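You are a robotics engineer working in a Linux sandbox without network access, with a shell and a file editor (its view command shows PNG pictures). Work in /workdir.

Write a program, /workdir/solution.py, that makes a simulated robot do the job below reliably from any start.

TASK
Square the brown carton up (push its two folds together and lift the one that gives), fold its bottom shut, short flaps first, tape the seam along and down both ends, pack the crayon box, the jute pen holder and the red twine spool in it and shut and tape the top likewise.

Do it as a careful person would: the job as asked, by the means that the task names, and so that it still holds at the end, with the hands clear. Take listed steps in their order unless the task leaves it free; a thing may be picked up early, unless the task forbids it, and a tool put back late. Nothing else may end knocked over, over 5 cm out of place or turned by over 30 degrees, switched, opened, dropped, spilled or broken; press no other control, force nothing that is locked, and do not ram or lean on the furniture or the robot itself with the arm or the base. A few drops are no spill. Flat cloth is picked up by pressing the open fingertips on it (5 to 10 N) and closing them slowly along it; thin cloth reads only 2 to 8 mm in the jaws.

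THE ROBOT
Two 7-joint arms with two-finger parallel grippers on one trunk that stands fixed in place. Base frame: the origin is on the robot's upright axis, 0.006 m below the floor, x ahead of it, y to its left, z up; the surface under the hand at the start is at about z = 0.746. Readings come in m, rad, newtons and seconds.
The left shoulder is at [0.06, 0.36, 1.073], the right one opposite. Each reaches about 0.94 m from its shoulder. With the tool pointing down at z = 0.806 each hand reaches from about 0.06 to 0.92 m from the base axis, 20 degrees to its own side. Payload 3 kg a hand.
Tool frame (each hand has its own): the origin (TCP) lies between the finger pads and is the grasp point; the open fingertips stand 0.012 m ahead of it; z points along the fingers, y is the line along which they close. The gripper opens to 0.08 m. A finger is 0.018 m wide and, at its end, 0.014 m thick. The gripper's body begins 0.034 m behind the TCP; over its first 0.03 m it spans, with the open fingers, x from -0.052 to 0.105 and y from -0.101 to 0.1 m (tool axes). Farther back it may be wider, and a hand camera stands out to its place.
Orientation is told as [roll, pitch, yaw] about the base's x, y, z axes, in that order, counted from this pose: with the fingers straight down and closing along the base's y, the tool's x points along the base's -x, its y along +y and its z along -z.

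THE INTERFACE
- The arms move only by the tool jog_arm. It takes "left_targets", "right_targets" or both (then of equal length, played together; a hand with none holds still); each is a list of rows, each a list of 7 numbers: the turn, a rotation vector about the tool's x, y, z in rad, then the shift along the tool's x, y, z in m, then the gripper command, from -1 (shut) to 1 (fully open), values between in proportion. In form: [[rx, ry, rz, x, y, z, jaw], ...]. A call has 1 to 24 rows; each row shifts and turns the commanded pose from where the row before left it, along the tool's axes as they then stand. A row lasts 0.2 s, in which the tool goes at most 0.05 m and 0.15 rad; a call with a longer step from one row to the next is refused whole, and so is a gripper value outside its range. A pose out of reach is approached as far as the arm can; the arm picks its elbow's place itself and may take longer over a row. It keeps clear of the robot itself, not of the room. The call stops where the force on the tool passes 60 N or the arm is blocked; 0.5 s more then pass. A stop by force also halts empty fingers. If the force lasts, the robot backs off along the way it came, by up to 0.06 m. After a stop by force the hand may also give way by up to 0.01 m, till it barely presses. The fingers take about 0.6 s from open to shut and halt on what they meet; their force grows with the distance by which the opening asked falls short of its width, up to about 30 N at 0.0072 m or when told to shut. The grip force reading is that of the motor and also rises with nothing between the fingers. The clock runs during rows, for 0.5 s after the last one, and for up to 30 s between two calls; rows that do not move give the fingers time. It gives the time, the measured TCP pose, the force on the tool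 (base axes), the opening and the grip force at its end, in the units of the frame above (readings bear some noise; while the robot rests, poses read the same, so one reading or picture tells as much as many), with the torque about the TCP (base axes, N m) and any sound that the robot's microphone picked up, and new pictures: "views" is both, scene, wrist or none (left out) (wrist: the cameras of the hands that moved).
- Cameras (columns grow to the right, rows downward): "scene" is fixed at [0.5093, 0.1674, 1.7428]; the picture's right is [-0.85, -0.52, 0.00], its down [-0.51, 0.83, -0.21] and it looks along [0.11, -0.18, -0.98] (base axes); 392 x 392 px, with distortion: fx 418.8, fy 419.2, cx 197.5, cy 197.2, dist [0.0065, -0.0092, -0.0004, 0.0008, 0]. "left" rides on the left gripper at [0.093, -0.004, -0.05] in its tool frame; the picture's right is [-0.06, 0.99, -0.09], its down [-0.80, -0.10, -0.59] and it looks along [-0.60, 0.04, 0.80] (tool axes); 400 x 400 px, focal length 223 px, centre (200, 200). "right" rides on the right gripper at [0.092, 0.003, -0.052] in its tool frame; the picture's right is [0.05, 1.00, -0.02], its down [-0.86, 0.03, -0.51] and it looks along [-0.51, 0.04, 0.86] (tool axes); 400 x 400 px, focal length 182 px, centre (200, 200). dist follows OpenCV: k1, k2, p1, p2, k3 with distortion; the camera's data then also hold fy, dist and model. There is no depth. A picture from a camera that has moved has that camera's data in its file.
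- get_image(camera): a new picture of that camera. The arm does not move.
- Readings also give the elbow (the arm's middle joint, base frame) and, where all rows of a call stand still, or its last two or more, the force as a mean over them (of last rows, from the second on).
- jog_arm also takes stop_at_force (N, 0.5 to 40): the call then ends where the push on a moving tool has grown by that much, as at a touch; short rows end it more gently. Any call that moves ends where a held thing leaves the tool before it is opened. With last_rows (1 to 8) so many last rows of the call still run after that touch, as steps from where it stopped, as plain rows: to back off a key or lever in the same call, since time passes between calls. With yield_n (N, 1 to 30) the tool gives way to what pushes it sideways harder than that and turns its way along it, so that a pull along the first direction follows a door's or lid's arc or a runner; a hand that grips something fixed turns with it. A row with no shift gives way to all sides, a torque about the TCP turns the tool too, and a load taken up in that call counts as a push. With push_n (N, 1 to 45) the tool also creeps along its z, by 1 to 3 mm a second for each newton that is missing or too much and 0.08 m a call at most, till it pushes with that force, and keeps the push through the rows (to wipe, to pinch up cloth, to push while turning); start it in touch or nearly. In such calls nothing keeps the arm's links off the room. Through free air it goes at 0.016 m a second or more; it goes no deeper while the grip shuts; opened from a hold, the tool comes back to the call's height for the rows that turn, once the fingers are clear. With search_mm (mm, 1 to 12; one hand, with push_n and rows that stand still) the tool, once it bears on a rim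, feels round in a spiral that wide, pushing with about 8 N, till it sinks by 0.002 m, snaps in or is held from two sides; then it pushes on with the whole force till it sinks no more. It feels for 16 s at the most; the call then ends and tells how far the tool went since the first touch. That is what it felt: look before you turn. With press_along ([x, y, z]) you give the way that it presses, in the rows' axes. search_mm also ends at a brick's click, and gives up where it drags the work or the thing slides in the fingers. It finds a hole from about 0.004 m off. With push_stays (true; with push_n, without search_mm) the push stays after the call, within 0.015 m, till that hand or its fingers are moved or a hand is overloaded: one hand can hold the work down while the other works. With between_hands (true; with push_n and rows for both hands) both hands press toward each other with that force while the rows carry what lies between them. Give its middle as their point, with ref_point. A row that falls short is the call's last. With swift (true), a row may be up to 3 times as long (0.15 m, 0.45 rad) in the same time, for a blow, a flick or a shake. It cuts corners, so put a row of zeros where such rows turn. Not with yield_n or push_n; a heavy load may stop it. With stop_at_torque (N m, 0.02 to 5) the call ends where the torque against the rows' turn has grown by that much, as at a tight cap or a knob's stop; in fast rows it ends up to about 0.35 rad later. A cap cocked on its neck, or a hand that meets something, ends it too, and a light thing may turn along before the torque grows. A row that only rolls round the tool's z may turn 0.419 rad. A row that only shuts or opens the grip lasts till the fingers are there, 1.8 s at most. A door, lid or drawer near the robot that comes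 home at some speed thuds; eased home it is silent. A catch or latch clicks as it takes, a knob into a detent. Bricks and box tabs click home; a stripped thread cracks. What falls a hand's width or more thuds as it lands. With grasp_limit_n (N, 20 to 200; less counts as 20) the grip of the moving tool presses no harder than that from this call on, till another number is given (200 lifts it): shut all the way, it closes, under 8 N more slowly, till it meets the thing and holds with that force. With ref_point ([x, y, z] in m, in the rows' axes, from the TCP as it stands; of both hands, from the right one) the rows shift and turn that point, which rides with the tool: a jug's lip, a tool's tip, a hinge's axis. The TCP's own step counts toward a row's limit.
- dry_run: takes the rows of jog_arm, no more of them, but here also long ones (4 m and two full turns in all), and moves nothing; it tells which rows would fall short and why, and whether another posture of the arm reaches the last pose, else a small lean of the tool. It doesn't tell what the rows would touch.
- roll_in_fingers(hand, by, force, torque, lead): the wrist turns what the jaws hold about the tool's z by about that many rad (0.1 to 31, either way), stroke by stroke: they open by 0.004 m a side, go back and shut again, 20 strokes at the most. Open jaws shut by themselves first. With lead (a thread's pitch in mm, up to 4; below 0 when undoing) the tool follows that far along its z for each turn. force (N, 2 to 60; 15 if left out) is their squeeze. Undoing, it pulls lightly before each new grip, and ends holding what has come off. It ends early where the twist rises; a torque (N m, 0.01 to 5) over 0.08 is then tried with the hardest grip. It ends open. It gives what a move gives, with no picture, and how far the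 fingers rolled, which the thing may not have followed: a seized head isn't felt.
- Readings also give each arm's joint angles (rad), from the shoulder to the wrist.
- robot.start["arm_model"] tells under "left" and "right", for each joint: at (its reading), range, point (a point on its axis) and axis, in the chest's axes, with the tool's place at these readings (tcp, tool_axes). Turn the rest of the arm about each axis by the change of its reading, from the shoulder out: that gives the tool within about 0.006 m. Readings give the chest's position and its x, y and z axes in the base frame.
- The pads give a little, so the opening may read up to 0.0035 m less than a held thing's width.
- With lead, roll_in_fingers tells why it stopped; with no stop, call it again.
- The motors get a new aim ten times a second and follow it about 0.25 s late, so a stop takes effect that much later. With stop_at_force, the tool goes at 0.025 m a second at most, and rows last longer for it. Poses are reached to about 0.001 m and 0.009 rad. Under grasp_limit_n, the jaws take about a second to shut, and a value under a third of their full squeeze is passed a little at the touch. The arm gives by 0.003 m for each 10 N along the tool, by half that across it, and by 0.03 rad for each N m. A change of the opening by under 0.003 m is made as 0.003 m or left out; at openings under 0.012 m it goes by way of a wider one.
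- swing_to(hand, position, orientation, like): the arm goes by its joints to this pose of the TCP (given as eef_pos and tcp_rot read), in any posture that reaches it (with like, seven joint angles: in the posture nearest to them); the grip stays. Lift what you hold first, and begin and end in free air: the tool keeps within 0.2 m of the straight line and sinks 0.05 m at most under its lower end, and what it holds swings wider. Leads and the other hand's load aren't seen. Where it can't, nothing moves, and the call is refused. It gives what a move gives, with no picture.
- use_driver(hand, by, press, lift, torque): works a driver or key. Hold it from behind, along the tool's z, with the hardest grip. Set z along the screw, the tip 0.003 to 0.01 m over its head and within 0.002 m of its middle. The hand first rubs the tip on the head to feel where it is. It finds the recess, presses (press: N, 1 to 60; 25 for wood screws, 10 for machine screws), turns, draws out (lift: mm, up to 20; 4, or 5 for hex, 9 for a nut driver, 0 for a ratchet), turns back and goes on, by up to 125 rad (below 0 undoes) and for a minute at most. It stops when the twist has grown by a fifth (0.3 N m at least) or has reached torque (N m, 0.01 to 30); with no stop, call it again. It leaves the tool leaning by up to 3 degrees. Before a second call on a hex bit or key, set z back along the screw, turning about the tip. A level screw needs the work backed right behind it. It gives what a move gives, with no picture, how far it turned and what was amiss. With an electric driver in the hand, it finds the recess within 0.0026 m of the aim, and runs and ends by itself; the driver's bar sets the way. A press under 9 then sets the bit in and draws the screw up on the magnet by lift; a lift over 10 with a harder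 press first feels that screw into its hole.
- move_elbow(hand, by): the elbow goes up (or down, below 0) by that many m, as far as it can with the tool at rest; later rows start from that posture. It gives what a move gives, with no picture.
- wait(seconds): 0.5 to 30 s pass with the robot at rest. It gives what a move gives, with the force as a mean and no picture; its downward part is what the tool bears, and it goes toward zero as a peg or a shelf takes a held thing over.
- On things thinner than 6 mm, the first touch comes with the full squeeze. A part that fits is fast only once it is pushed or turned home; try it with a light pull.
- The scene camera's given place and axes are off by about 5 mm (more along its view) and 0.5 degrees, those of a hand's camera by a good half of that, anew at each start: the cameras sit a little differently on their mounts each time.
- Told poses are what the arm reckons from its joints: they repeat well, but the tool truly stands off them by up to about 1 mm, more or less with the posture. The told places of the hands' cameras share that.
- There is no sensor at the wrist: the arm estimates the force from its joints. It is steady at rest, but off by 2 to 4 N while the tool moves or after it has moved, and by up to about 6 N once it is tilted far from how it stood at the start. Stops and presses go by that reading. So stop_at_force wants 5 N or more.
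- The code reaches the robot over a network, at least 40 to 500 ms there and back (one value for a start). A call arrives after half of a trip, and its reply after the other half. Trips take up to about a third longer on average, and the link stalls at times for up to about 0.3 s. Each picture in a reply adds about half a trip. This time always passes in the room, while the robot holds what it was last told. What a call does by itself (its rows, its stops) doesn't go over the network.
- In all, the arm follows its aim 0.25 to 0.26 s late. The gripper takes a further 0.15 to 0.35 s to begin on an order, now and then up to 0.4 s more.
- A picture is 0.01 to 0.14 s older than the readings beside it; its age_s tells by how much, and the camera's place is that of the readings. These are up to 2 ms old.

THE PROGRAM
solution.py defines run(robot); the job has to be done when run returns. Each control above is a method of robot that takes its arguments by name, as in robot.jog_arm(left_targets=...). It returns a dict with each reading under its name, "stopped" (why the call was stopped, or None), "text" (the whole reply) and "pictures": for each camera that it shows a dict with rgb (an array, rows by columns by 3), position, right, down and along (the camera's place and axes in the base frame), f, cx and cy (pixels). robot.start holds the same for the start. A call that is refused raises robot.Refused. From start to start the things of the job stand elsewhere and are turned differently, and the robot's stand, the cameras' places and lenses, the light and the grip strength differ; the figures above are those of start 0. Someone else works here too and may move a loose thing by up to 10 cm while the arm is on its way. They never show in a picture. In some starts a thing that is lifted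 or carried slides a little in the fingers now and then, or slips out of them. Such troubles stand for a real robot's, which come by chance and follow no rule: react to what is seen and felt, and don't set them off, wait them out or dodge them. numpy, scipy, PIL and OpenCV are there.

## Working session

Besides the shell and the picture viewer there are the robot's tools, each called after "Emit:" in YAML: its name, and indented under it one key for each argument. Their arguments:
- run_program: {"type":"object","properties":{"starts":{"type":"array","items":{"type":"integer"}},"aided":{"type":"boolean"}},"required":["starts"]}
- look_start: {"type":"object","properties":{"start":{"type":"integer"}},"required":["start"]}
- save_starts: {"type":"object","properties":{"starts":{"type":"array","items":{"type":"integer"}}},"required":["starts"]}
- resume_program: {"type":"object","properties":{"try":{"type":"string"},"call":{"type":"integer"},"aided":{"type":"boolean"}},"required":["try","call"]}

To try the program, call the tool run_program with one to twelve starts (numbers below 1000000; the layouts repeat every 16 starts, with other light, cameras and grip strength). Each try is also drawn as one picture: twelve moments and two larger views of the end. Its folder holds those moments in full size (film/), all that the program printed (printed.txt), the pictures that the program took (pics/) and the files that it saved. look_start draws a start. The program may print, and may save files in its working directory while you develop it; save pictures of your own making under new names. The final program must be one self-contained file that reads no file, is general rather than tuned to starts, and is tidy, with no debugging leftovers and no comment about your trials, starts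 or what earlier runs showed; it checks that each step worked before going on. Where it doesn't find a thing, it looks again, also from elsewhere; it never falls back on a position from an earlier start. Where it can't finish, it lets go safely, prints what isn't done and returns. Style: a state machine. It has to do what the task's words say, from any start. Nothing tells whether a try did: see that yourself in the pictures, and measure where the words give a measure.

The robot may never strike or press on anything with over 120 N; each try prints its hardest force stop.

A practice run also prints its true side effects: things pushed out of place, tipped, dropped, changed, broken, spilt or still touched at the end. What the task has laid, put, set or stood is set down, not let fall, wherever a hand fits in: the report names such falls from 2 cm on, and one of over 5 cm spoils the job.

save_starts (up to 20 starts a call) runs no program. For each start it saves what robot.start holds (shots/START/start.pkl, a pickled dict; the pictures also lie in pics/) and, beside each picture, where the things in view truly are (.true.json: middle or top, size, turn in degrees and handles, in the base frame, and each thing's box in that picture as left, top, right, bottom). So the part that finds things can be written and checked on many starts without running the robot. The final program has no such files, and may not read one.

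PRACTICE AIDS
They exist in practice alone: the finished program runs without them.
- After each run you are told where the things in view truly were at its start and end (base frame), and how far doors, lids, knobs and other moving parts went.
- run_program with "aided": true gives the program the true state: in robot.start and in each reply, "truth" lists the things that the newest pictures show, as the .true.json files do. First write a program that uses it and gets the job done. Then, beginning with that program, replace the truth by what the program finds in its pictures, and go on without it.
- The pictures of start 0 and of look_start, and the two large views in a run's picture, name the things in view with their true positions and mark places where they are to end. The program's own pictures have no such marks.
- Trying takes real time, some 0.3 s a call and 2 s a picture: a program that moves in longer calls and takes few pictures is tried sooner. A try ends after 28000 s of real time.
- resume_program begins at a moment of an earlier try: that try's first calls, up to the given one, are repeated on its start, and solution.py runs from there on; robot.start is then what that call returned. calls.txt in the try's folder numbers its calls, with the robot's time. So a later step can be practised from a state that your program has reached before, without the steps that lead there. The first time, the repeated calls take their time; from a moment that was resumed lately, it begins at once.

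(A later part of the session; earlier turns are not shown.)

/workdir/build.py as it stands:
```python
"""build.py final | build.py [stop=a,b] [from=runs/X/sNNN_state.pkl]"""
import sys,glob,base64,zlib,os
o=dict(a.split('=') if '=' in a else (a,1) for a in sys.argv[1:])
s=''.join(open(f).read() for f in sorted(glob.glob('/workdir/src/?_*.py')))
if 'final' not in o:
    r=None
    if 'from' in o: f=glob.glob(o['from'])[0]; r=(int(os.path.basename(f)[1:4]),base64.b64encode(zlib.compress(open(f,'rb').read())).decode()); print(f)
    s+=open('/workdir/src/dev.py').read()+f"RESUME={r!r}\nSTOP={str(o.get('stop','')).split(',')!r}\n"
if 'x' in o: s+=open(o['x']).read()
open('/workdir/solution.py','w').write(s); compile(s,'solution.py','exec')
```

```bash
cd /workdir && cat src/e_hands.py src/f_room.py src/dev.py; python3 build.py
```

```text
class Setback(Exception):
    """A step did not go as it should."""


class Shortfall(Setback):
    """A hand did not get to its pose, though it met nothing."""


class Hands:
    """Moves the two hands through poses in the base frame and takes their pictures."""

    POSTURE = [0, 0, 0, 2.2, 0, 1.2, -0.5]

    def __init__(self, robot):
        self.robot, self.state = robot, robot.start
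        self.aim = {hand: self.pose(hand) for hand in HANDS}
        self.mount_error = dict.fromkeys(HANDS, np.zeros(3))
        self.heard, self.trail = "", []

    def pose(self, hand):
        axes = Rotation.from_euler("xyz", self.state[hand + "_tcp_rot"]).as_matrix() @ DOWN
        return Frame(self.state[hand + "_eef_pos"], axes, self.state[hand + "_finger_gap"])

    def force(self, hand):
        return np.array(self.state[hand + "_wrist_force"])

    @staticmethod
    def row(start, end):
        spin = Rotation.from_matrix(start.axes.T @ end.axes).as_rotvec()
        jaw = 1 if end.gap is None else np.clip(2 * end.gap / OPEN - 1, -1, 1)
        return [*map(float, spin), *map(float, start.local(end.point)), float(jaw)]

    def steps(self, ways, step, spin):
        """Divides the hands' ways into equally many short steps."""
        poses = {hand: [self.aim[hand]] for hand in ways}
        for i in range(max(map(len, ways.values()))):
            legs = {hand: (poses[hand][-1], way[min(i, len(way) - 1)]) for hand, way in ways.items()}
            rows = {hand: np.array(self.row(*leg)) for hand, leg in legs.items()}
            count = 1 + int(max(max(np.linalg.norm(r[:3]) / spin, np.linalg.norm(r[3:6]) / step) for r in rows.values()))
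            for hand, (start, end) in legs.items():
                poses[hand] += [Frame(start.world(rows[hand][3:6] * k),
                                      start.axes @ Rotation.from_rotvec(rows[hand][:3] * k).as_matrix(),
                                      start.gap if end.gap is None else end.gap)
                                for k in np.arange(1, count + 1) / count]
        return poses

    def move(self, ways, step=0.04, spin=0.14, **options):
        """Runs the hands along their ways. With stop_at_force it tells whether they touched; other stops are setbacks."""
        for hand, way in ways.items():
            self.unwind(hand, way[0])
        poses = self.steps(ways, step, spin)
        for first in range(0, max(map(len, poses.values())) - 1, 24):
            part = {hand: poses[hand][first:first + 25] for hand in ways}
            rows = {hand + "_targets": [self.row(a, b) for a, b in zip(way, way[1:])] for hand, way in part.items()}
            self.state = self.robot.jog_arm(**rows, **options)
            lines = self.state["text"].splitlines()
            self.heard += " ".join(line for line in lines if line.startswith("heard"))
            stopped = self.state["stopped"] or next((line for line in lines if "leant on" in line), None)
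            self.aim.update({hand: way[-1] for hand, way in part.items()})
            astray = [hand for hand in ways if stopped or self.fell_short(hand)]
            for hand in HANDS if self.state["stopped"] else astray:
                self.aim[hand] = self.pose(hand).shifted(0, self.aim[hand].gap)
            for hand in astray:
                reached = np.argmin([np.linalg.norm(pose.point - self.aim[hand].point) for pose in part[hand]])
                part[hand] = part[hand][:reached + 1]
            self.trail.append(part)
            if stopped and "as much as was asked" in stopped:
                return True
            if astray:
                raise Setback(stopped) if stopped else Shortfall(f"the {astray[0]} hand fell short")
        return False

    def unwind(self, hand, goal):
        """Before a long roll, turns the wrist to the middle of its range, so that it goes the right way round."""
        now = self.aim[hand]
        first, last = (wrap(bearing(pose.axes[:, 0]) - HANDS[hand] * 130) for pose in (now, goal))
        if max(now.axes[2, 2], goal.axes[2, 2]) < -0.6 and first * last < -1 and abs(first - last) > 160:
            self.one(hand, Frame(now.point, turn(Z, -first) @ now.axes))

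    def retrace(self):
        """Goes back along the way that the hands came since the trail was last cleared."""
        trail, self.trail = self.trail, []
        for part in trail[::-1]:
            with suppress(Setback):
                self.move({hand: way[::-1] for hand, way in part.items()})
        self.trail = []

    def fell_short(self, hand):
        miss = np.array(self.row(self.pose(hand), self.aim[hand]))
        give = 0.007 + 0.0007 * np.linalg.norm(self.force(hand))
        return np.linalg.norm(miss[3:6]) > give or np.linalg.norm(miss[:3]) > 0.1

    def one(self, hand, *way, **options):
        return self.move({hand: way}, **options)

    def both(self, way_of, **options):
        """Moves both hands along way_of(side), side being 1 for the left hand and -1 for the right."""
        return self.move({hand: way_of(side) for hand, side in HANDS.items()}, **options)

    def grip(self, hand, gap, **options):
        """Opens or shuts the fingers and gives the opening that they reach."""
        self.one(hand, *[self.aim[hand].shifted(0, gap)] * 3, **options)
        return self.pose(hand).gap

    def reaches(self, hand, *way):
        rows = [self.row(a, b) for a, b in zip((self.aim[hand], *way), way)]
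        return "fall short" not in self.robot.dry_run(**{hand + "_targets": rows})["text"]

    def relax(self, hand, pose, posture=POSTURE):
        """Brings a hand that is in free air to a pose, with the arm as near as it gets to a posture."""
        angles = Rotation.from_matrix(pose.axes @ DOWN).as_euler("xyz")
        try:
            self.state = self.robot.swing_to(hand=hand, position=pose.point.tolist(), orientation=angles.tolist(),
                                             like=list(map(float, posture)))
        except self.robot.Refused:
            return
        self.aim[hand] = pose.shifted(0, self.aim[hand].gap)
        if self.fell_short(hand):
            self.aim[hand] = self.pose(hand).shifted(0, self.aim[hand].gap)

    def raise_elbow(self, hand):
        """Brings in an elbow that has swung out to the side."""
        with suppress(self.robot.Refused):
            self.state = self.robot.move_elbow(hand=hand, by=0.1)
            self.aim[hand] = self.pose(hand).shifted(0, self.aim[hand].gap)

    def swing_elbow_out(self, hand, roll):
        """Rolls the upper arm outward to this angle (rad), in short swings so that the hand hardly moves."""
        for _ in range(4):
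            joints = np.array(self.state[hand + "_joint angles"])
            if joints[2] < roll - 0.1:
                self.relax(hand, self.aim[hand], joints + min(roll - joints[2], 0.35) * vec(-0.8, 0, 1, 0, -0.5, 0, 0))

    def picture(self, camera):
        return self.robot.get_image(camera=camera)["pictures"][camera]

    def view(self, hand):
        return View(self.picture(hand), self.pose(hand), self.mount_error[hand])


def leaning(outward, lean, camera):
    """Fingers down, the wrist leaning toward `outward` by so many degrees."""
    return turn(np.cross(Z, outward), lean) @ tool_axes(-Z, camera)


def touching(axes, gap, point, normal, fingers=(-1, 1)):
    """The pose in which the given fingertips stand over a point and just touch the plane through it."""
    tips = np.array([(x, side * y, TIP) for side in fingers for x in (-0.009, 0.009)
                     for y in (gap / 2, gap / 2 + 0.014)]) @ axes.T
    middle = tips.mean(0)
    return Frame(point - middle + normal * ((middle - tips) @ normal).max(), axes, gap)


LEANS = (0, 25, 45)


class Thing:
    """Something that is picked up. Its discs (x, y, radius, height) cover it; grips are hand poses in its frame."""

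    sizes = slack = ()
    period, squeeze, sure, hand = 0, 20, 0.36, "left"

    def __init__(self):
        self.place = None

    def find(self, views, around, shifts, step):
        return search(views, self.shape(*self.sizes), around, shifts, step, self.period / 2, 15)[0]

    def cover(self, place=None):
        discs = np.array(self.discs(), float)
        discs[:, :2] = (place or self.place).world(discs[:, :3] * (1, 1, 0))[:, :2]
        return discs


class Gun(Thing):
    name, period, squeeze, sure, hand, width = "tape gun", 360, 200, 0.45, "right", 0.022

    def shape(self):
        return GUN

    def discs(self):
        return [(*GUN_HUB[:2], 0.056, 0.06), (0.145, -0.012, 0.035, 0.056), (*GUN_ROLLER[:2], 0.02, 0.056),
                *((x, 0, 0.016, 0.042) for x in (-0.095, -0.06, -0.025, 0.01))]

    def grips(self):
        return [Frame((0, 0, 0.029), tool_axes(-Z, -X), 0.06)]


class CrayonBox(Thing):
    name, period, sure = "crayon box", 180, 0.24
    sizes, slack, shape = (0.05, 0.025, 0.024), (0.004, 0.002, 0.002), staticmethod(box_shape)
    width = property(lambda self: 2 * self.sizes[1])

    def discs(self):
        return [(x, 0, 0.033, self.sizes[2]) for x in (-0.028, 0.028)]

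    def grips(self, leans=LEANS, off_middle=0.0, depth=0.004):
        return [Frame((end * off_middle, 0, self.sizes[2] - depth), leaning(-end * X, lean, end * X), self.width + 0.022)
                for end in (1, -1) for lean in leans]

    def packing_grips(self):
        """Near either end and leaning back over the box, as the hand has to lean to get down into the carton."""
        return self.grips([10], 0.033, 0)


class Round(Thing):
    width = property(lambda self: 2 * self.sizes[0])

    def discs(self):
        return [(0, 0, *self.sizes)]

    def grips(self, leans=LEANS):
        return [Frame((0, 0, self.sizes[1] - 0.01), leaning(-toward(yaw), lean, toward(yaw)), min(self.width + 0.022, OPEN))
                for yaw in range(0, 360, 15) for lean in leans]

    def packing_grips(self):
        return self.grips([self.lean])


class Spool(Round):
    name, lean, sure = "twine spool", 26, 0.4
    sizes, slack, shape = (0.0245, 0.043), (0.0015, 0.0015), staticmethod(spool_shape)


class Holder(Round):
    name, lean, sure = "pen holder", -5, 0.33
    sizes, slack, shape = (0.028, 0.071), (0.003, 0.005), staticmethod(holder_shape)


def carried(place, grip):
    return Frame(place.world(grip.point), place.axes @ grip.axes, grip.gap)


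def hand_balls(pose):
    """Balls that cover a hand: their middles in the base frame, and their radii."""
    balls = [(0, y, z, 0.024) for y in np.linspace(-0.08, 0.08, 7) for z in (-0.056, -0.09)]
    balls += [(0, side * (pose.gap / 2 + y), z, 0.01) for side in (-1, 1) for y, z in ((0.006, 0.003), (0.017, -0.024))]
    balls += [(0.09, 0, -0.063, 0.022), (-0.04, 0, -0.06, 0.02), (0, 0, -0.15, 0.05), (0, 0, -0.22, 0.055)]
    balls = np.array(balls)
    return pose.world(balls[:, :3]), balls[:, 3]


def beyond(place, points, low, high):
    """The distance of points from a box (or, with two bounds each, an oblong) that is given in a frame."""
    local = place.local(points)[..., :len(low)]
    return np.linalg.norm(np.maximum(np.maximum(low - local, local - high), 0), axis=-1)


class Room:
    """Where everything stands, and where there is room."""

    SHOULDERS = {"left": vec(0.06, 0.36, 1.073), "right": vec(0.06, -0.36, 1.073)}

    def __init__(self):
        self.table = self.leaflet = self.flat = self.work = self.rolling = None
        self.backed = HANDS["left"]
        self.gun, self.box, self.spool, self.holder = Gun(), CrayonBox(), Spool(), Holder()
        self.loose = [self.gun, self.spool, self.holder, self.box]

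    @property
    def goods(self):
        """What is still to be packed, in order."""
        return [thing for thing in (self.box, self.spool, self.holder) if thing in self.loose]

    def set_height(self, z):
        for place in (self.table, self.leaflet, self.flat, *(thing.place for thing in self.loose)):
            place.point[2] = z

    def from_leaflet(self, points):
        x, y, z = np.moveaxis(self.leaflet.local(points), -1, 0)
        face = (z * LEAFLET_LEAN - x * LEAFLET_TOP) / np.hypot(LEAFLET_LEAN, LEAFLET_TOP)
        return np.max([face, np.abs(y) - LEAFLET_HALF, x - LEAFLET_DEPTH, z - LEAFLET_TOP], 0)

    def from_rim(self, points):
        x, y, _ = np.moveaxis(self.table.local(points), -1, 0)
        return np.minimum(x, TABLE_HALF - np.abs(y))

    def from_wall(self, points):
        """The distance from the wall along the table's left end, and from the window sill in front of it."""
        x, y, _ = np.moveaxis(self.table.local(points), -1, 0)
        return TABLE_HALF - y - SILL * (x < 0.05)

    def wrist_room(self, points):
        """What is left between the wall and the widest part of a wrist at these points."""
        return self.from_wall(points) - 0.13

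    def from_thing(self, thing, points):
        discs = thing.cover()
        aside = np.linalg.norm(points[..., None, :2] - discs[:, :2], axis=-1) - discs[:, 2]
        return np.maximum(aside, points[..., None, 2] - self.table.point[2] - discs[:, 3]).min(-1)

    def clearance(self, points, but=None):
        things = [self.from_thing(thing, points) for thing in self.loose if thing is not but and thing.place]
        return np.min([self.from_leaflet(points), self.from_wall(points), *things], 0)

    def from_flat(self, points, place=None):
        return beyond(place or self.flat, points, vec(-FLAT_DEPTH, -FLAT_HALF), vec(FLAT_DEPTH, FLAT_HALF))

    def from_work(self, points, tall):
        """The distance from where carton and hands pass low over the table."""
        zones = [(vec(-0.14, -0.24), vec(0.14, 0.21)), (vec(-0.05, -0.31), vec(0.08, 0.4 if tall else 0.3))]
        return np.min([*(beyond(place, points, *zone) for place in (self.work, self.rolling) for zone in zones),
                       *(self.from_flat(points, place) for place in [self.flat, *self.flat.way_to(self.squaring)])], 0)

    @property
    def squaring(self):
        return self.rolling.moved(y=-0.035 * self.backed)

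    def stretch(self, hand, points):
        return np.linalg.norm(points - self.SHOULDERS[hand], axis=-1)

    def bare_spot(self):
        """A hand, and a spot within its reach where it can touch the table."""
        spots = self.flat.world(square_grid(0.3, 0.45, 0.01))
        centres, radii = hand_balls(Frame(TIP * Z, DOWN, 0.02))
        free = np.min([(self.clearance(spots[:, None] + centres) - radii).min(1),
                       self.from_flat(spots) - 0.02, self.from_rim(spots) - 0.02], 0)
        merits = {hand: np.minimum(free, 0.04) - 10 * (self.stretch(hand, spots + 0.22 * Z) - 0.5) ** 4 for hand in HANDS}
        hand = max(HANDS, key=lambda hand: merits[hand].max())
        return hand, spots[merits[hand].argmax()]

    def choose_work_place(self):
        """The place and heading for the standing carton that leaves the arms and the tape gun most room.

        Rolling the carton over takes more width, and is done farther along the table if the wall is near."""
        spots = vec(0.57, -0.1, self.table.point[2]) + square_grid(0.2, 0.45, 0.005)
        choices = []
        for heading in range(-30, 21, 2):
            def at(*offset):
                return spots + turn(Z, heading) @ offset

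            wants = [(self.from_rim(spots), 0.125), (self.from_rim(at(0, 0.15, 0)), 0.02), (self.from_rim(at(0, -0.22, 0)), 0.02),
                     *((self.from_leaflet(at(*point)), 0.02) for point in
                       [(0.35, -0.034, 0.145), (0.35, -0.11, 0.145), (0.32, -0.29, 0.17),
                        (0.13, 0.15, 0), (0.13, -0.03, 0), (0.13, -0.22, 0), (0.09, -0.45, 0.07)]),
                     (self.from_wall(at(0.08, 0.45, 0)), 0), (self.from_thing(self.gun, spots), 0.17),
                     (np.linalg.norm(spots - self.gun.place.point, axis=1), 0.24),
                     (0.765, self.stretch("right", at(0.262, -0.2, 0.32))), (self.stretch("right", at(-0.28, -0.18, 0.2)), 0.295),
                     (0.77, self.stretch("left", at(-0.07, 0, 0.45))), (spots[:, 0], 0.38 + 0.43 * spots[:, 1] - 0.012 * heading)]
            cost = sum(np.maximum(need - have, 0) ** 2 for have, need in wants)
            cost += 0.005 * (np.sum((spots[:, :2] - (0.58, 0)) ** 2, 1) + (0.004 * heading) ** 2)
            choices.append((cost.min(), heading, spots[cost.argmin()]))
        _, heading, spot = min(choices)
        self.work = Place(spot, heading)
        self.rolling = Place(spot - max(0.045 - self.from_wall(self.work.at(0.08, 0.45)), 0) * self.table.left, heading)
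        for thing in self.goods:
            thing.hand = "left" if self.stretch("left", self.rolling.at(z=0.33)) < 0.74 else "right"

    def in_the_way(self, thing):
        discs = thing.cover()
        points = np.column_stack([discs[:, :2], np.full(len(discs), self.table.point[2])])
        return (self.from_work(points, thing is self.holder) - discs[:, 2]).min() < 0

    def parking(self, thing, grip):
        """The nearest place for a thing that is off the work and leaves room to take it again."""
        spots = self.table.at(0.25) + square_grid(0.25, TABLE_HALF, 0.015) @ self.table.axes.T
        discs = np.array(thing.discs())
        handy = HANDS[thing.hand] * np.arange(45, 181, 15) - bearing(grip.axes[:, 0])
        yaws = {self.gun: range(-60, 61, 10), self.box: handy}.get(thing, [thing.place.yaw])
        choices = []
        for yaw in yaws:
            points = spots[:, None] + (discs[:, :3] * (1, 1, 0)) @ turn(Z, yaw).T
            wants = [(self.from_work(points, thing is self.holder), 0.015, 3), (self.from_rim(points), 0.02, 3),
                     (self.clearance(points, thing), 0.035, 3), (self.clearance(points, thing), 0.08, 0.1)]
            cost = sum(weight * np.maximum(need - (have - discs[:, 2]).min(1), 0) for have, need, weight in wants)
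            wrists = spots + turn(Z, yaw) @ grip.at(z=-WRIST)
            stretch = self.stretch(thing.hand, wrists + 0.09 * Z)
            cost += np.maximum([stretch - 0.7, 0.33 - stretch, 0.015 - self.wrist_room(wrists)], 0).sum(0)
            cost += 0.02 * np.linalg.norm(spots - thing.place.point, axis=1) + 0.00002 * abs(wrap(yaw - thing.place.yaw))
            choices.append((cost.min(), yaw, spots[cost.argmin()]))
        _, yaw, spot = min(choices)
        return Place(spot, yaw)




# ---------------- DEV ONLY ----------------
import pickle, base64, zlib, traceback, sys, io
np.set_printoptions(precision=3, suppress=True, linewidth=170)
_log=open('log.txt','w')
def L(*a): _log.write(' '.join(map(str,a))+'\n'); _log.flush()
def print(*a): L('!!',*a)
I=lambda v:','.join(str(int(round(x))) for x in v)
class Spy:
    def __init__(s,r,n): s.r=r; s.n=n; s.start=r.start; s.Refused=r.Refused; s.T={}; s.fresh=set(); s.note(r.start); s.pics=[]; s.job=None; s.state='x'
    def note(s,r):
        t=r.get('truth') or []
        if isinstance(t,dict): t=t['things']
        if t: s.T.update({x['name'].replace('brown carton ',''):x for x in t})
    def __getattr__(s,k):
        f=getattr(s.r,k)
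        def g(**a):
            s.n+=1; r=f(**a); s.note(r)
            if 'left_elbow' in r: open('joints.txt','a').write(f"{s.n} {r['left_joint angles']} {r['left_elbow']} {r['right_joint angles']} {r['right_elbow']}\n")
            if k=='dry_run' and 'fall short' in r['text']: L('   dry',r['text'][:170])
            if k=='get_image':
                c=a['camera']; h=s.job.hands; t=None if c=='scene' else (h.pose(c).point,h.pose(c).axes,h.pose(c).gap,h.mount_error[c])
                pickle.dump((s.state,c,r['pictures'][c],t,dict(s.T)),open(f'p{s.n:03d}.pkl','wb'))
            return r
        return g
    def truth(s,new=False):
        o=sorted([''.join(w[0] for w in n.split()[:2]).upper()+f"={t['now']:.0f}" for n,t in s.T.items() if 'now' in t and abs(t['now'])>0.5 and n not in('back wall','right wall')],key=lambda x:x[1]+x[0])
        old,s.old=s.__dict__.get('old',[]),list(o)
        if new: o=[x for x in o if x not in old and abs(int(x[3:]))>2]
        for n in('brown carton','back wall','red tape gun','crayon box','red twine spool','jute pen holder','carton leaflet'):
            t=s.T.get(n)
            if t:
                x=f"{n.split()[-1]}:{I(1000*np.array(t['centre']))}/{t.get('yaw') or 0:.0f}"+(f"/t{t['tilt']:.0f}" if t.get('tilt') else '')
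                v=np.r_[1000*np.array(t['centre']),t.get('yaw') or 0,t.get('tilt') or 0]
                if abs(v-s.__dict__.get('o'+n,0)).max()>(3.5 if new else 1): o.append(x); s.__dict__['o'+n]=v
        return ' '.join(o)
P=lambda p:f'{I(p.point*1000)}/{p.yaw:.1f}'
class _Un(pickle.Unpickler):
    def persistent_load(s,k): return globals()[k]
class _Pk(pickle.Pickler):
    def persistent_id(s,o): return o.__name__ if isinstance(o,type) and globals().get(o.__name__) is o and o.__module__==Job.__module__ else None
def run(robot):
    spy=Spy(robot,RESUME[0] if RESUME else 0)
    mv=Hands.move
    def move(h,ways,*a,**k):
        n=len(h.heard); r=None
        try: r=mv(h,ways,*a,**k); return r
        finally:
            f=sys._getframe(1)
            while f.f_code.co_name in('one','both','grip','through','roll','move'): f=f.f_back
            o=f'  {spy.n} {f.f_code.co_name}:{f.f_lineno}'
            for c in ways:
                p=h.pose(c); t=ways[c][-1]; o+=f" | {c[0]} {I(p.point*1000)} "+(f"e={I((p.point-t.point)*1000)} r={np.degrees(np.linalg.norm(h.row(p,t)[:3])):.0f} " if np.abs(np.array(h.row(p,t)[:6])*(.1,.1,.1,1,1,1)).max()>0.0025 else '')+f"F={I(h.force(c))} g={p.gap*1000:.0f}"+(f" T={np.array(h.state[c+'_wrist_torque'])@p.axes[:,2]:.2f}" if 0.018<p.gap<0.026 else '')
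            L(o,h.heard[n:].replace('heard: ',''),(h.state['stopped'] or '').replace('stopped in ','').replace('the force on the tool ','')[:60],spy.truth(True),*[l for l in h.state['text'].splitlines() if not l.startswith(('t:','left','right','chest','heard','hardest','stop','truth','pic'))][:2])
    Hands.move=move
    def spyon(o,name,fmt):
        f=o[name] if isinstance(o,dict) else getattr(o,name)
        def g(*a,**k): r=f(*a,**k); L('  >',spy.n,name,fmt(r,*a)); return r
        o.__setitem__(name,g) if isinstance(o,dict) else setattr(o,name,g)
    def cf(r,*a):
        c=r[1]; o=f'{r[0]:.2f} {c.stance} {P(c.place)} {c.flaps} skew {c.skew} moved {I(1000*a[0].place.local(c.place.point)[:2])}'
        if 'back wall' in spy.T and 'brown carton' in spy.T: o+=' err '+I(1000*(c.place.point-(np.array(spy.T['brown carton']['centre'])+spy.T['brown carton' if c.stance=='lying' else 'back wall']['centre'])/2)[:2])
        return o
    spyon(Carton,'fitted',cf)
    spyon(Carton,'tape_contrast',lambda r,*a:I(r*100))
    spyon(Thing,'find',lambda r,*a:f'{a[0].name} {r[0]:.2f} {P(r[1])}')
    spyon(globals(),'polish',lambda r,*a:f'{P(r[0])} {np.round(r[1]*1000,1)}')
    spyon(Job,'see_flat',lambda r,j,*a:P(j.room.flat))
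    spyon(Room,'choose_work_place',lambda r,m:f'work {P(m.work)} flat {P(m.flat)} table {P(m.table)} leaflet {P(m.leaflet)}')
    job=Job(spy); first=None
    if RESUME:
        name,d,hd=_Un(io.BytesIO(zlib.decompress(base64.b64decode(RESUME[1])))).load(); job.__dict__.update(d); job.hands.__dict__.update(hd); first=getattr(job,name)
    spy.job=job; st=Job.step
    def step(j,state):
        name=spy.state=state.__name__; L(f"== {spy.n} {name} t={j.hands.state['t']:.0f}",spy.truth())
        f=open(f's{spy.n:03d}_{name}.pkl','wb'); _Pk(f).dump((name,{k:v for k,v in j.__dict__.items() if k!='hands'},{k:v for k,v in j.hands.__dict__.items() if k not in('robot','state')})); f.close()
        if name in STOP and spy.n>(RESUME[0] if RESUME else 0): return None
        return st(j,state)
    Job.step=step
    try: job.run(first)
    except Exception: L('EXC',traceback.format_exc()[-900:])
    L('== end',spy.n,spy.truth())
```

Emit:
run_program:
  starts: [24,40,25,41,8,9]
  aided: true

```text
start 24: the program ran to its end; ended at 1122 s after 526 calls; force stops 0; side effects: none; picture: runs/073_start24/film.png
truly, at the start (base frame, m): brown carton middle [0.493, -0.445, 0.733], turned -132.0 degrees; crayon box middle [0.751, -0.341, 0.742], turned -10.0 degrees; brown carton inside top [0.458, -0.413, 0.81], turned -132.0 degrees; jute pen holder middle [0.569, -0.279, 0.765], turned 153.0 degrees; red twine spool middle [0.693, -0.146, 0.753], turned 11.0 degrees; brown carton back bottom flap middle [0.324, -0.494, 0.742], turned to 0.0 degrees (shut 90.0, open 0.0); brown carton back wall middle [0.392, -0.556, 0.742], turned to 178.0 degrees (shut 90.0, open 0.0); brown carton right bottom flap middle [0.304, -0.523, 0.735], turned to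 -0.0 degrees (shut 90.0, open 0.0); brown carton right wall middle [0.368, -0.582, 0.735], turned to 2.0 degrees (shut 90.0, open 0.0); brown carton back top flap middle [0.46, -0.617, 0.742], turned to 0.0 degrees (shut 90.0, open 0.0); brown carton front bottom flap middle [0.425, -0.383, 0.733], turned to 0.0 degrees (shut 90.0, open 0.0); brown carton right top flap middle [0.433, -0.64, 0.735], turned to -0.0 degrees (shut 90.0, open 0.0); brown carton left bottom flap middle [0.451, -0.36, 0.739], turned to 0.0 degrees (shut 90.0, open 0.0); brown carton left wall middle [0.516, -0.419, 0.739], turned to 2.0 degrees (shut 90.0, open 0.0); brown carton front top flap middle [0.56, -0.506, 0.733], turned to 0.0 degrees (shut 90.0, open 0.0); brown carton left top flap middle [0.581, -0.477, 0.739], turned to 0.0 degrees (shut 90.0, open 0.0)
truly, at the end (base frame, m): brown carton middle [0.538, -0.205, 0.86], turned -175.0 degrees; crayon box middle [0.751, -0.341, 0.742], turned -10.0 degrees; brown carton inside top [0.544, -0.281, 0.907], turned -175.0 degrees; jute pen holder middle [0.738, -0.224, 0.765], turned 153.0 degrees; red twine spool middle [0.71, -0.096, 0.753], turned 11.0 degrees; red tape gun middle [0.282, -0.794, 0.76], turned -38.0 degrees; brown carton front bottom flap middle [0.541, -0.243, 0.913], turned to 90.3 degrees (shut 90.0, open 0.0); brown carton right bottom flap middle [0.468, -0.289, 0.908], turned to 91.5 degrees (shut 90.0, open 0.0); brown carton right wall middle [0.43, -0.291, 0.86], turned to 87.4 degrees (shut 90.0, open 0.0); brown carton back bottom flap middle [0.541, -0.32, 0.913], turned to 90.3 degrees (shut 90.0, open 0.0); brown carton front top flap middle [0.538, -0.205, 0.769], turned to 0.3 degrees (shut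 90.0, open 0.0); brown carton right top flap middle [0.43, -0.291, 0.773], turned to -0.0 degrees (shut 90.0, open 0.0)
truly, parts that move: brown carton back bottom flap turns from 90 (shut) to 0 (open) degrees: 0 at the start, -0.6 to 90.4 on the way, 90.3 at the end; brown carton back wall turns from 90 (shut) to 0 (open) degrees: 178 at the start, 85.6 to 178 on the way, 92.6 at the end; brown carton right bottom flap turns from 90 (shut) to 0 (open) degrees: -0 at the start, -0 to 172 on the way, 91.5 at the end; brown carton right wall turns from 90 (shut) to 0 (open) degrees: 2 at the start, 2 to 94.4 on the way, 87.4 at the end; brown carton back top flap turns from 90 (shut) to 0 (open) degrees: 0 at the start, -0.3 to 2.3 on the way, 0.9 at the end; brown carton front bottom flap turns from 90 (shut) to 0 (open) degrees: 0 at the start, -0.2 to 90.4 on the way, 90.3 at the end; brown carton right top flap turns from 90 (shut) to 0 (open) degrees: -0 at the start, -0 to -0 on the way, -0 at the end; brown carton left bottom flap turns from 90 (shut) to 0 (open) degrees: 0 at the start, 0 to 170.8 on the way, 90.7 at the end

start 40: the program ran to its end; ended at 566 s after 279 calls; force stops 7, the hardest at 75 N; side effects: none; picture: runs/073_start40/film.png
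truly, at the start (base frame, m): crayon box middle [0.751, -0.341, 0.742], turned -10.0 degrees; brown carton inside top [0.458, -0.413, 0.81], turned -132.0 degrees; jute pen holder middle [0.569, -0.279, 0.765], turned 153.0 degrees; red twine spool middle [0.693, -0.146, 0.753], turned 11.0 degrees; brown carton back bottom flap middle [0.324, -0.494, 0.742], turned to 0.0 degrees (shut 90.0, open 0.0); brown carton back wall middle [0.392, -0.556, 0.742], turned to 178.0 degrees (shut 90.0, open 0.0); brown carton right bottom flap middle [0.304, -0.523, 0.735], turned to -0.0 degrees (shut 90.0, open 0.0); brown carton right wall middle [0.368, -0.582, 0.735], turned to 2.0 degrees (shut 90.0, open 0.0); brown carton front bottom flap middle [0.425, -0.383, 0.733], turned to 0.0 degrees (shut 90.0, open 0.0); brown carton left bottom flap middle [0.451, -0.36, 0.739], turned to 0.0 degrees (shut 90.0, open 0.0); brown carton left wall middle [0.516, -0.419, 0.739], turned to 2.0 degrees (shut 90.0, open 0.0); brown carton back top flap middle [0.46, -0.617, 0.742], turned to 0.0 degrees (shut 90.0, open 0.0); brown carton front top flap middle [0.56, -0.506, 0.733], turned to 0.0 degrees (shut 90.0, open 0.0); brown carton left top flap middle [0.581, -0.477, 0.739], turned to 0.0 degrees (shut 90.0, open 0.0)
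truly, at the end (base frame, m): brown carton middle [0.791, -0.154, 0.86], turned -168.0 degrees; crayon box middle [0.842, -0.36, 0.742], turned -43.0 degrees; brown carton inside top [0.807, -0.229, 0.907], turned -168.0 degrees; red twine spool middle [0.713, -0.112, 0.753], turned 10.0 degrees; brown carton right bottom flap middle [0.732, -0.247, 0.909], turned to 90.3 degrees (shut 90.0, open 0.0); brown carton back bottom flap middle [0.809, -0.268, 0.913], turned to 90.3 degrees (shut 90.0, open 0.0); brown carton right wall middle [0.695, -0.254, 0.86], turned to 87.4 degrees (shut 90.0, open 0.0); brown carton back wall middle [0.817, -0.305, 0.86], turned to 92.6 degrees (shut 90.0, open 0.0); brown carton front bottom flap middle [0.799, -0.191, 0.913], turned to 90.4 degrees (shut 90.0, open 0.0); brown carton right top flap middle [0.695, -0.254, 0.773], turned to 0.0 degrees (shut 90.0, open 0.0); brown carton back top flap middle [0.817, -0.305, 0.769], turned to 0.3 degrees (shut 90.0, open 0.0); red tape gun middle [0.731, -0.621, 0.758], turned -149.0 degrees
truly, parts that move: brown carton back bottom flap turns from 90 (shut) to 0 (open) degrees: 0 at the start, -0.1 to 90.3 on the way, 90.3 at the end; brown carton back wall turns from 90 (shut) to 0 (open) degrees: 178 at the start, 84 to 178 on the way, 92.6 at the end; brown carton right bottom flap turns from 90 (shut) to 0 (open) degrees: -0 at the start, -0 to 170.1 on the way, 90.3 at the end; brown carton right wall turns from 90 (shut) to 0 (open) degrees: 2 at the start, 2 to 96 on the way, 87.4 at the end; brown carton front bottom flap turns from 90 (shut) to 0 (open) degrees: 0 at the start, 0 to 90.4 on the way, 90.4 at the end; brown carton left bottom flap turns from 90 (shut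) to 0 (open) degrees: 0 at the start, 0 to 168.9 on the way, 90.1 at the end; brown carton left wall turns from 90 (shut) to 0 (open) degrees: 2 at the start, 2 to 96 on the way, 87.4 at the end; brown carton back top flap turns from 90 (shut) to 0 (open) degrees: 0 at the start, -0.8 to 1.2 on the way, 0.3 at the end

start 25: the program ran to its end; ended at 867 s after 424 calls; force stops 0; side effects: none; picture: runs/073_start25/film.png
truly, at the start (base frame, m): brown carton middle [0.494, -0.051, 0.743], turned -87.0 degrees; crayon box middle [0.675, 0.24, 0.754], turned -153.0 degrees; brown carton inside top [0.447, -0.053, 0.82], turned -87.0 degrees; jute pen holder middle [0.54, 0.223, 0.777], turned 162.0 degrees; red twine spool middle [0.486, 0.124, 0.763], turned -13.0 degrees; brown carton back top flap middle [0.594, -0.195, 0.752], turned to 0.0 degrees (shut 90.0, open 0.0); brown carton right top flap middle [0.592, -0.23, 0.746], turned to -0.0 degrees (shut 90.0, open 0.0); brown carton back wall middle [0.503, -0.2, 0.752], turned to 178.0 degrees (shut 90.0, open 0.0); carton leaflet middle [0.833, -0.125, 0.874], turned -95.0 degrees; brown carton right wall middle [0.505, -0.236, 0.746], turned to 2.0 degrees (shut 90.0, open 0.0); brown carton front top flap middle [0.585, -0.045, 0.743], turned to 0.0 degrees (shut 90.0, open 0.0); red tape gun middle [0.536, -0.422, 0.77], turned 64.0 degrees; brown carton left top flap middle [0.579, -0.01, 0.75], turned to 0.0 degrees (shut 90.0, open 0.0); brown carton back bottom flap middle [0.412, -0.206, 0.752], turned to 0.0 degrees (shut 90.0, open 0.0); brown carton right bottom flap middle [0.417, -0.24, 0.746], turned to -0.0 degrees (shut 90.0, open 0.0); brown carton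 left wall middle [0.492, -0.016, 0.75], turned to 2.0 degrees (shut 90.0, open 0.0)
truly, at the end (base frame, m): brown carton middle [0.469, 0.107, 0.796], turned -6.0 degrees; brown carton left top flap middle [0.391, 0.039, 0.845], turned to 90.5 degrees (shut 90.0, open 0.0); brown carton front top flap middle [0.465, 0.069, 0.849], turned to 90.4 degrees (shut 90.0, open 0.0); brown carton back top flap middle [0.464, -0.009, 0.849], turned to 90.3 degrees (shut 90.0, open 0.0); brown carton left wall middle [0.353, 0.041, 0.796], turned to 87.5 degrees (shut 90.0, open 0.0); brown carton back wall middle [0.46, -0.047, 0.796], turned to 92.5 degrees (shut 90.0, open 0.0); brown carton right top flap middle [0.538, 0.021, 0.844], turned to 92.1 degrees (shut 90.0, open 0.0); brown carton right wall middle [0.576, 0.019, 0.796], turned to 87.5 degrees (shut 90.0, open 0.0)
truly, parts that move: brown carton back top flap turns from 90 (shut) to 0 (open) degrees: 0 at the start, -98.1 to 90.4 on the way, 90.3 at the end; brown carton right top flap turns from 90 (shut) to 0 (open) degrees: -0 at the start, -0 to 172 on the way, 92.1 at the end; brown carton back wall turns from 90 (shut) to 0 (open) degrees: 178 at the start, 86.4 to 178 on the way, 92.5 at the end; brown carton right wall turns from 90 (shut) to 0 (open) degrees: 2 at the start, 2 to 93.6 on the way, 87.5 at the end; brown carton front top flap turns from 90 (shut) to 0 (open) degrees: 0 at the start, -97.4 to 90.4 on the way, 90.4 at the end; brown carton left top flap turns from 90 (shut) to 0 (open) degrees: 0 at the start, 0 to 169 on the way, 90.5 at the end; brown carton back bottom flap turns from 90 (shut) to 0 (open) degrees: 0 at the start, 0 to 90.4 on the way, 90 at the end; brown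 carton right bottom flap turns from 90 (shut) to 0 (open) degrees: -0 at the start, -0 to 172 on the way, 89.7 at the end

start 41: the program ran to its end; ended at 543 s after 287 calls; force stops 0; side effects: none; picture: runs/073_start41/film.png
truly, at the start (base frame, m): brown carton middle [0.494, -0.051, 0.743], turned -87.0 degrees; crayon box middle [0.675, 0.24, 0.754], turned -153.0 degrees; brown carton inside top [0.447, -0.053, 0.82], turned -87.0 degrees; jute pen holder middle [0.54, 0.223, 0.777], turned 162.0 degrees; red twine spool middle [0.486, 0.124, 0.763], turned -13.0 degrees; carton leaflet middle [0.833, -0.125, 0.874], turned -95.0 degrees; brown carton back top flap middle [0.594, -0.195, 0.752], turned to 0.0 degrees (shut 90.0, open 0.0); brown carton right top flap middle [0.592, -0.23, 0.746], turned to -0.0 degrees (shut 90.0, open 0.0); brown carton back wall middle [0.503, -0.2, 0.752], turned to 178.0 degrees (shut 90.0, open 0.0); brown carton right wall middle [0.505, -0.236, 0.746], turned to 2.0 degrees (shut 90.0, open 0.0); red tape gun middle [0.536, -0.422, 0.77], turned 64.0 degrees; brown carton front top flap middle [0.585, -0.045, 0.743], turned to 0.0 degrees (shut 90.0, open 0.0); brown carton left top flap middle [0.579, -0.01, 0.75], turned to 0.0 degrees (shut 90.0, open 0.0); brown carton back bottom flap middle [0.412, -0.206, 0.752], turned to 0.0 degrees (shut 90.0, open 0.0); brown carton right bottom flap middle [0.417, -0.24, 0.746], turned to -0.0 degrees (shut 90.0, open 0.0); brown carton left wall middle [0.492, -0.016, 0.75], turned to 2.0 degrees (shut 90.0, open 0.0)
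truly, at the end (base frame, m): brown carton middle [0.463, 0.117, 0.796], turned -6.0 degrees; crayon box middle [0.68, 0.241, 0.754], turned -154.0 degrees; brown carton inside top [0.456, 0.041, 0.749], turned -6.0 degrees; jute pen holder middle [0.617, 0.377, 0.777], turned 162.0 degrees; red twine spool middle [0.655, 0.104, 0.763], turned -13.0 degrees; brown carton front top flap middle [0.466, 0.146, 0.874], turned to -48.8 degrees (shut 90.0, open 0.0); brown carton back top flap middle [0.452, -0.065, 0.874], turned to -49.0 degrees (shut 90.0, open 0.0); brown carton left top flap middle [0.348, 0.051, 0.884], turned to 0.2 degrees (shut 90.0, open 0.0); brown carton back wall middle [0.455, -0.036, 0.796], turned to 92.5 degrees (shut 90.0, open 0.0); brown carton left wall middle [0.348, 0.051, 0.796], turned to 87.5 degrees (shut 90.0, open 0.0); brown carton right top flap middle [0.57, 0.03, 0.884], turned to -0.0 degrees (shut 90.0, open 0.0); brown carton left bottom flap middle [0.386, 0.049, 0.747], turned to 90.0 degrees (shut 90.0, open 0.0); brown carton front bottom flap middle [0.46, 0.079, 0.743], turned to 90.3 degrees (shut 90.0, open 0.0); brown carton back bottom flap middle [0.458, 0.002, 0.743], turned to 90.2 degrees (shut 90.0, open 0.0); brown carton right wall middle [0.57, 0.029, 0.796], turned to 87.5 degrees (shut 90.0, open 0.0); brown carton right bottom flap middle [0.532, 0.032, 0.747], turned to 90.0 degrees (shut 90.0, open 0.0)
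truly, parts that move: brown carton back top flap turns from 90 (shut) to 0 (open) degrees: 0 at the start, -97.9 to 0.9 on the way, -49 at the end; brown carton right top flap turns from 90 (shut) to 0 (open) degrees: -0 at the start, -0 to -0 on the way, -0 at the end; brown carton back wall turns from 90 (shut) to 0 (open) degrees: 178 at the start, 85.6 to 178 on the way, 92.5 at the end; brown carton right wall turns from 90 (shut) to 0 (open) degrees: 2 at the start, 2 to 94.4 on the way, 87.5 at the end; brown carton front top flap turns from 90 (shut) to 0 (open) degrees: 0 at the start, -97.4 to 1.4 on the way, -48.8 at the end; brown carton left top flap turns from 90 (shut) to 0 (open) degrees: 0 at the start, 0 to 0.2 on the way, 0.2 at the end; brown carton back bottom flap turns from 90 (shut) to 0 (open) degrees: 0 at the start, -0.2 to 90.3 on the way, 90.2 at the end; brown carton right bottom flap turns from 90 (shut) to 0 (open) degrees: -0 at the start, -0 to 172 on the way, 90 at the end

start 8: the program ran to its end; ended at 1084 s after 465 calls; force stops 0; side effects: none; picture: runs/073_start8/film.png
truly, at the start (base frame, m): brown carton middle [0.493, -0.445, 0.733], turned -132.0 degrees; crayon box middle [0.751, -0.341, 0.742], turned -10.0 degrees; brown carton inside top [0.458, -0.413, 0.81], turned -132.0 degrees; jute pen holder middle [0.569, -0.279, 0.765], turned 153.0 degrees; red twine spool middle [0.693, -0.146, 0.753], turned 11.0 degrees; brown carton back wall middle [0.392, -0.556, 0.742], turned to 178.0 degrees (shut 90.0, open 0.0); brown carton back bottom flap middle [0.324, -0.494, 0.742], turned to 0.0 degrees (shut 90.0, open 0.0); brown carton right wall middle [0.368, -0.582, 0.735],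 turned to 2.0 degrees (shut 90.0, open 0.0); brown carton right bottom flap middle [0.304, -0.523, 0.735], turned to -0.0 degrees (shut 90.0, open 0.0); brown carton back top flap middle [0.46, -0.617, 0.742], turned to 0.0 degrees (shut 90.0, open 0.0); brown carton right top flap middle [0.433, -0.64, 0.735], turned to -0.0 degrees (shut 90.0, open 0.0); brown carton front bottom flap middle [0.425, -0.383, 0.733], turned to 0.0 degrees (shut 90.0, open 0.0); brown carton left wall middle [0.516, -0.419, 0.739], turned to 2.0 degrees (shut 90.0, open 0.0); brown carton left bottom flap middle [0.451, -0.36, 0.739], turned to 0.0 degrees (shut 90.0, open 0.0); brown carton front top flap middle [0.56, -0.506, 0.733], turned to 0.0 degrees (shut 90.0, open 0.0); brown carton left top flap middle [0.581, -0.477, 0.739], turned to 0.0 degrees (shut 90.0, open 0.0)
truly, at the end (base frame, m): brown carton middle [0.526, -0.196, 0.86], turned -173.0 degrees; crayon box middle [0.751, -0.341, 0.742], turned -10.0 degrees; brown carton inside top [0.534, -0.272, 0.907], turned -173.0 degrees; jute pen holder middle [0.737, -0.226, 0.765], turned 153.0 degrees; red twine spool middle [0.714, -0.115, 0.753], turned 11.0 degrees; red tape gun middle [0.31, -0.808, 0.76], turned -37.0 degrees; brown carton front bottom flap middle [0.53, -0.234, 0.913], turned to 90.4 degrees (shut 90.0, open 0.0); brown carton right bottom flap middle [0.46, -0.282, 0.908], turned to 92.2 degrees (shut 90.0, open 0.0); brown carton right wall middle [0.422, -0.285, 0.86], turned to 88.7 degrees (shut 90.0, open 0.0); brown carton back bottom flap middle [0.536, -0.311, 0.913], turned to 90.4 degrees (shut 90.0, open 0.0); brown carton front top flap middle [0.526, -0.196, 0.769], turned to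 0.7 degrees (shut 90.0, open 0.0)
truly, parts that move: brown carton back wall turns from 90 (shut) to 0 (open) degrees: 178 at the start, 85.3 to 178 on the way, 91.3 at the end; brown carton back bottom flap turns from 90 (shut) to 0 (open) degrees: 0 at the start, 0 to 90.4 on the way, 90.4 at the end; brown carton right wall turns from 90 (shut) to 0 (open) degrees: 2 at the start, 2 to 94.7 on the way, 88.7 at the end; brown carton right bottom flap turns from 90 (shut) to 0 (open) degrees: -0 at the start, -0 to 172 on the way, 92.2 at the end; brown carton back top flap turns from 90 (shut) to 0 (open) degrees: 0 at the start, -0.3 to 3 on the way, 0.8 at the end; brown carton right top flap turns from 90 (shut) to 0 (open) degrees: -0 at the start, -0 to -0 on the way, -0 at the end; brown carton front bottom flap turns from 90 (shut) to 0 (open) degrees: 0 at the start, 0 to 90.4 on the way, 90.4 at the end; brown carton left wall turns from 90 (shut) to 0 (open) degrees: 2 at the start, 2 to 94.7 on the way, 88.7 at the end

start 9: the program ran to its end; ended at 891 s after 496 calls; force stops 3, the hardest at 73 N; side effects: none; picture: runs/073_start9/film.png
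truly, at the start (base frame, m): brown carton middle [0.494, -0.051, 0.743], turned -87.0 degrees; crayon box middle [0.675, 0.24, 0.754], turned -153.0 degrees; brown carton inside top [0.447, -0.053, 0.82], turned -87.0 degrees; jute pen holder middle [0.54, 0.223, 0.777], turned 162.0 degrees; red twine spool middle [0.486, 0.124, 0.763], turned -13.0 degrees; carton leaflet middle [0.833, -0.125, 0.874], turned -95.0 degrees; brown carton back top flap middle [0.594, -0.195, 0.752], turned to 0.0 degrees (shut 90.0, open 0.0); brown carton front top flap middle [0.585, -0.045, 0.743], turned to 0.0 degrees (shut 90.0, open 0.0); brown carton back wall middle [0.503, -0.2, 0.752], turned to 178.0 degrees (shut 90.0, open 0.0); brown carton left top flap middle [0.579, -0.01, 0.75], turned to 0.0 degrees (shut 90.0, open 0.0); brown carton right wall middle [0.505, -0.236, 0.746], turned to 2.0 degrees (shut 90.0, open 0.0); brown carton left wall middle [0.492, -0.016, 0.75], turned to 2.0 degrees (shut 90.0, open 0.0); brown carton back bottom flap middle [0.412, -0.206, 0.752], turned to 0.0 degrees (shut 90.0, open 0.0); red tape gun middle [0.536, -0.422, 0.77], turned 64.0 degrees; brown carton right bottom flap middle [0.417, -0.24, 0.746], turned to -0.0 degrees (shut 90.0, open 0.0); brown carton front bottom flap middle [0.403, -0.056, 0.743], turned to 0.0 degrees (shut 90.0, open 0.0)
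truly, at the end (base frame, m): crayon box middle [0.675, 0.24, 0.754], turned -153.0 degrees; brown carton inside top [0.448, -0.016, 0.82], turned -85.0 degrees; jute pen holder middle [0.616, 0.38, 0.777], turned 162.0 degrees; red twine spool middle [0.654, 0.105, 0.763], turned -13.0 degrees; brown carton left bottom flap middle [0.405, 0.015, 0.749], turned to 0.1 degrees (shut 90.0, open 0.0); brown carton back bottom flap middle [0.417, -0.169, 0.752], turned to 0.4 degrees (shut 90.0, open 0.0); brown carton right bottom flap middle [0.424, -0.204, 0.746], turned to 0.0 degrees (shut 90.0, open 0.0); brown carton front bottom flap middle [0.404, -0.02, 0.743], turned to 0.1 degrees (shut 90.0, open 0.0); brown carton left wall middle [0.492, 0.023, 0.75], turned to 2.0 degrees (shut 90.0, open 0.0); brown carton right wall middle [0.511, -0.197, 0.746], turned to 2.0 degrees (shut 90.0, open 0.0); brown carton back wall middle [0.508, -0.162, 0.752], turned to 178.0 degrees (shut 90.0, open 0.0); red tape gun middle [0.474, -0.468, 0.77], turned 60.0 degrees; brown carton left top flap middle [0.58, 0.03, 0.749], turned to 0.2 degrees (shut 90.0, open 0.0); brown carton front top flap middle [0.586, -0.005, 0.743], turned to 0.0 degrees (shut 90.0, open 0.0); brown carton right top flap middle [0.598, -0.189, 0.746], turned to -0.0 degrees (shut 90.0, open 0.0); brown carton back top flap middle [0.599, -0.154, 0.752], turned to 0.0 degrees (shut 90.0, open 0.0)
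truly, parts that move: brown carton back top flap turns from 90 (shut) to 0 (open) degrees: 0 at the start, 0 to 0 on the way, 0 at the end; brown carton front top flap turns from 90 (shut) to 0 (open) degrees: 0 at the start, 0 to 0.1 on the way, 0 at the end; brown carton back wall turns from 90 (shut) to 0 (open) degrees: 178 at the start, 178 to 178 on the way, 178 at the end; brown carton left top flap turns from 90 (shut) to 0 (open) degrees: 0 at the start, 0 to 0.2 on the way, 0.2 at the end; brown carton right wall turns from 90 (shut) to 0 (open) degrees: 2 at the start, 2 to 2 on the way, 2 at the end; brown carton left wall turns from 90 (shut) to 0 (open) degrees: 2 at the start, 2 to 2 on the way, 2 at the end; brown carton back bottom flap turns from 90 (shut) to 0 (open) degrees: 0 at the start, 0 to 0.5 on the way, 0.4 at the end; brown carton right bottom flap turns from 90 (shut) to 0 (open) degrees: -0 at the start, -0.1 to -0 on the way, 0 at the end
```

```bash
cd /workdir && bash sm.sh 6; cat lg.sh sm.sh
```

```text
# 073_start8 parks 2  snaps 11
    166 !! the right upper arm leant on something, up to 31 N
    167 !! tape: the right upper arm leant on something, up to 33 N
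    256 !! the right upper arm leant on something, up to 31 N
    257 !! tape: the right upper arm leant on something, up to 34 N
    343 !! the right upper arm leant on something, up to 31 N
    344 !! tape: the right upper arm leant on something, up to 34 N
    429 !! the right upper arm leant on something, up to 30 N
    430 !! tape: the right upper arm leant on something, up to 33 N
    465 !! Not done: shutting and taping the bottom, packing the crayon box, packing the twine spool, packing the pen holder, shut
# 073_start9 parks 4  snaps 0
    63 !! slide: stopped in row 8 (right hand): the force on the tool passed its limit at 73 N (the readings are from after the st
    235 !! slide: stopped in row 8 (right hand): the force on the tool passed its limit at 60 N (the readings are from after the s
    491 !! slide: stopped in row 5 (right hand): the force on the tool passed its limit at 60 N (the readings are from after the s
    496 !! Not done: squaring the carton, shutting and taping the bottom, packing the crayon box, packing the twine spool, packing
# 073_start24 parks 2  snaps 4
    199 !! the right upper arm leant on something, up to 24 N
    200 !! tape: the right upper arm leant on something, up to 29 N
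    285 !! the right upper arm leant on something, up to 22 N
    286 !! tape: the right upper arm leant on something, up to 28 N
    369 !! the right upper arm leant on something, up to 23 N
    370 !! tape: the right upper arm leant on something, up to 23 N
    427 !! tape: stopped in row 6 (right hand): the held thing left the tool
    489 !! the right upper arm leant on something, up to 20 N
    490 !! tape: the right upper arm leant on something, up to 29 N
    526 !! Not done: shutting and taping the bottom, packing the crayon box, packing the twine spool, packing the pen holder, shut
# 073_start25 parks 4 [212: 26 34,34 17,14][424: 25 25,24 12,10] snaps 2
    424 !! Done.
# 073_start40 parks 3  snaps 2
    23 !! make_room: stopped in row 5 (right hand): the held thing left the tool
    177 !! the right upper arm leant on something, up to 25 N
    178 !! tape: the right upper arm leant on something, up to 36 N
    226 !! recover: the carton does not stand as it should
    243 !! recover: the carton does not stand as it should
    260 !! recover: the carton does not stand as it should
    277 !! recover: the carton does not stand as it should
    279 !! Not done: shutting and taping the bottom, packing the crayon box, packing the twine spool, packing the pen holder, shut
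# 073_start41 parks 3 [192: 26 29,28 20,20] snaps 1
    240 !! pack: stopped in row 4 (left hand): the held thing left the tool
    257 !! pack: the crayon box is out of reach
    266 !! pack: the crayon box is out of reach
    275 !! pack: the crayon box is out of reach
    284 !! pack: the crayon box is out of reach
    287 !! Not done: packing the crayon box, packing the twine spool, packing the pen holder, shutting and taping the top
# lg.sh RUN from to : log lines by call number
awk -v a=$2 -v b=$3 '{n=($1=="=="||$1==">")?$2:$1; if(n+0>0)c=n+0; if(c>=a&&c<=b)print}' /workdir/runs/$1*/log.txt | grep -v ' rest:.*g=80 *$' | sed 's/stops so far.*//; s/  */ /g; s/:[0-9]* |/ |/' | cut -c1-${4:-200}
# sm.sh N : summary of last N runs
for d in $(ls -d /workdir/runs/*|sort -V|tail -$1); do echo "# $(basename $d) parks $(grep -c ' park:.*' $d/log.txt) $(grep tape_contrast $d/log.txt | awk '{n=split($4,a,","); m=99; for(i=1;i<=11;i++) if(a[i]+0<m) m=a[i]; printf "[%s: %s %s,%s %s,%s]",$2,m,a[12],a[13],a[14],a[15]}') snaps $(grep -o snap $d/log.txt | wc -l)"; awk '{n=($1=="=="||$1==">")?$2:$1; if(n+0>0)c=n+0} /^(!!|EXC|[A-Za-z]*Error)/{print "   ",c,$0}' $d/log.txt | sed 's/; the commanded pose.*//' | cut -c1-130; done
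```

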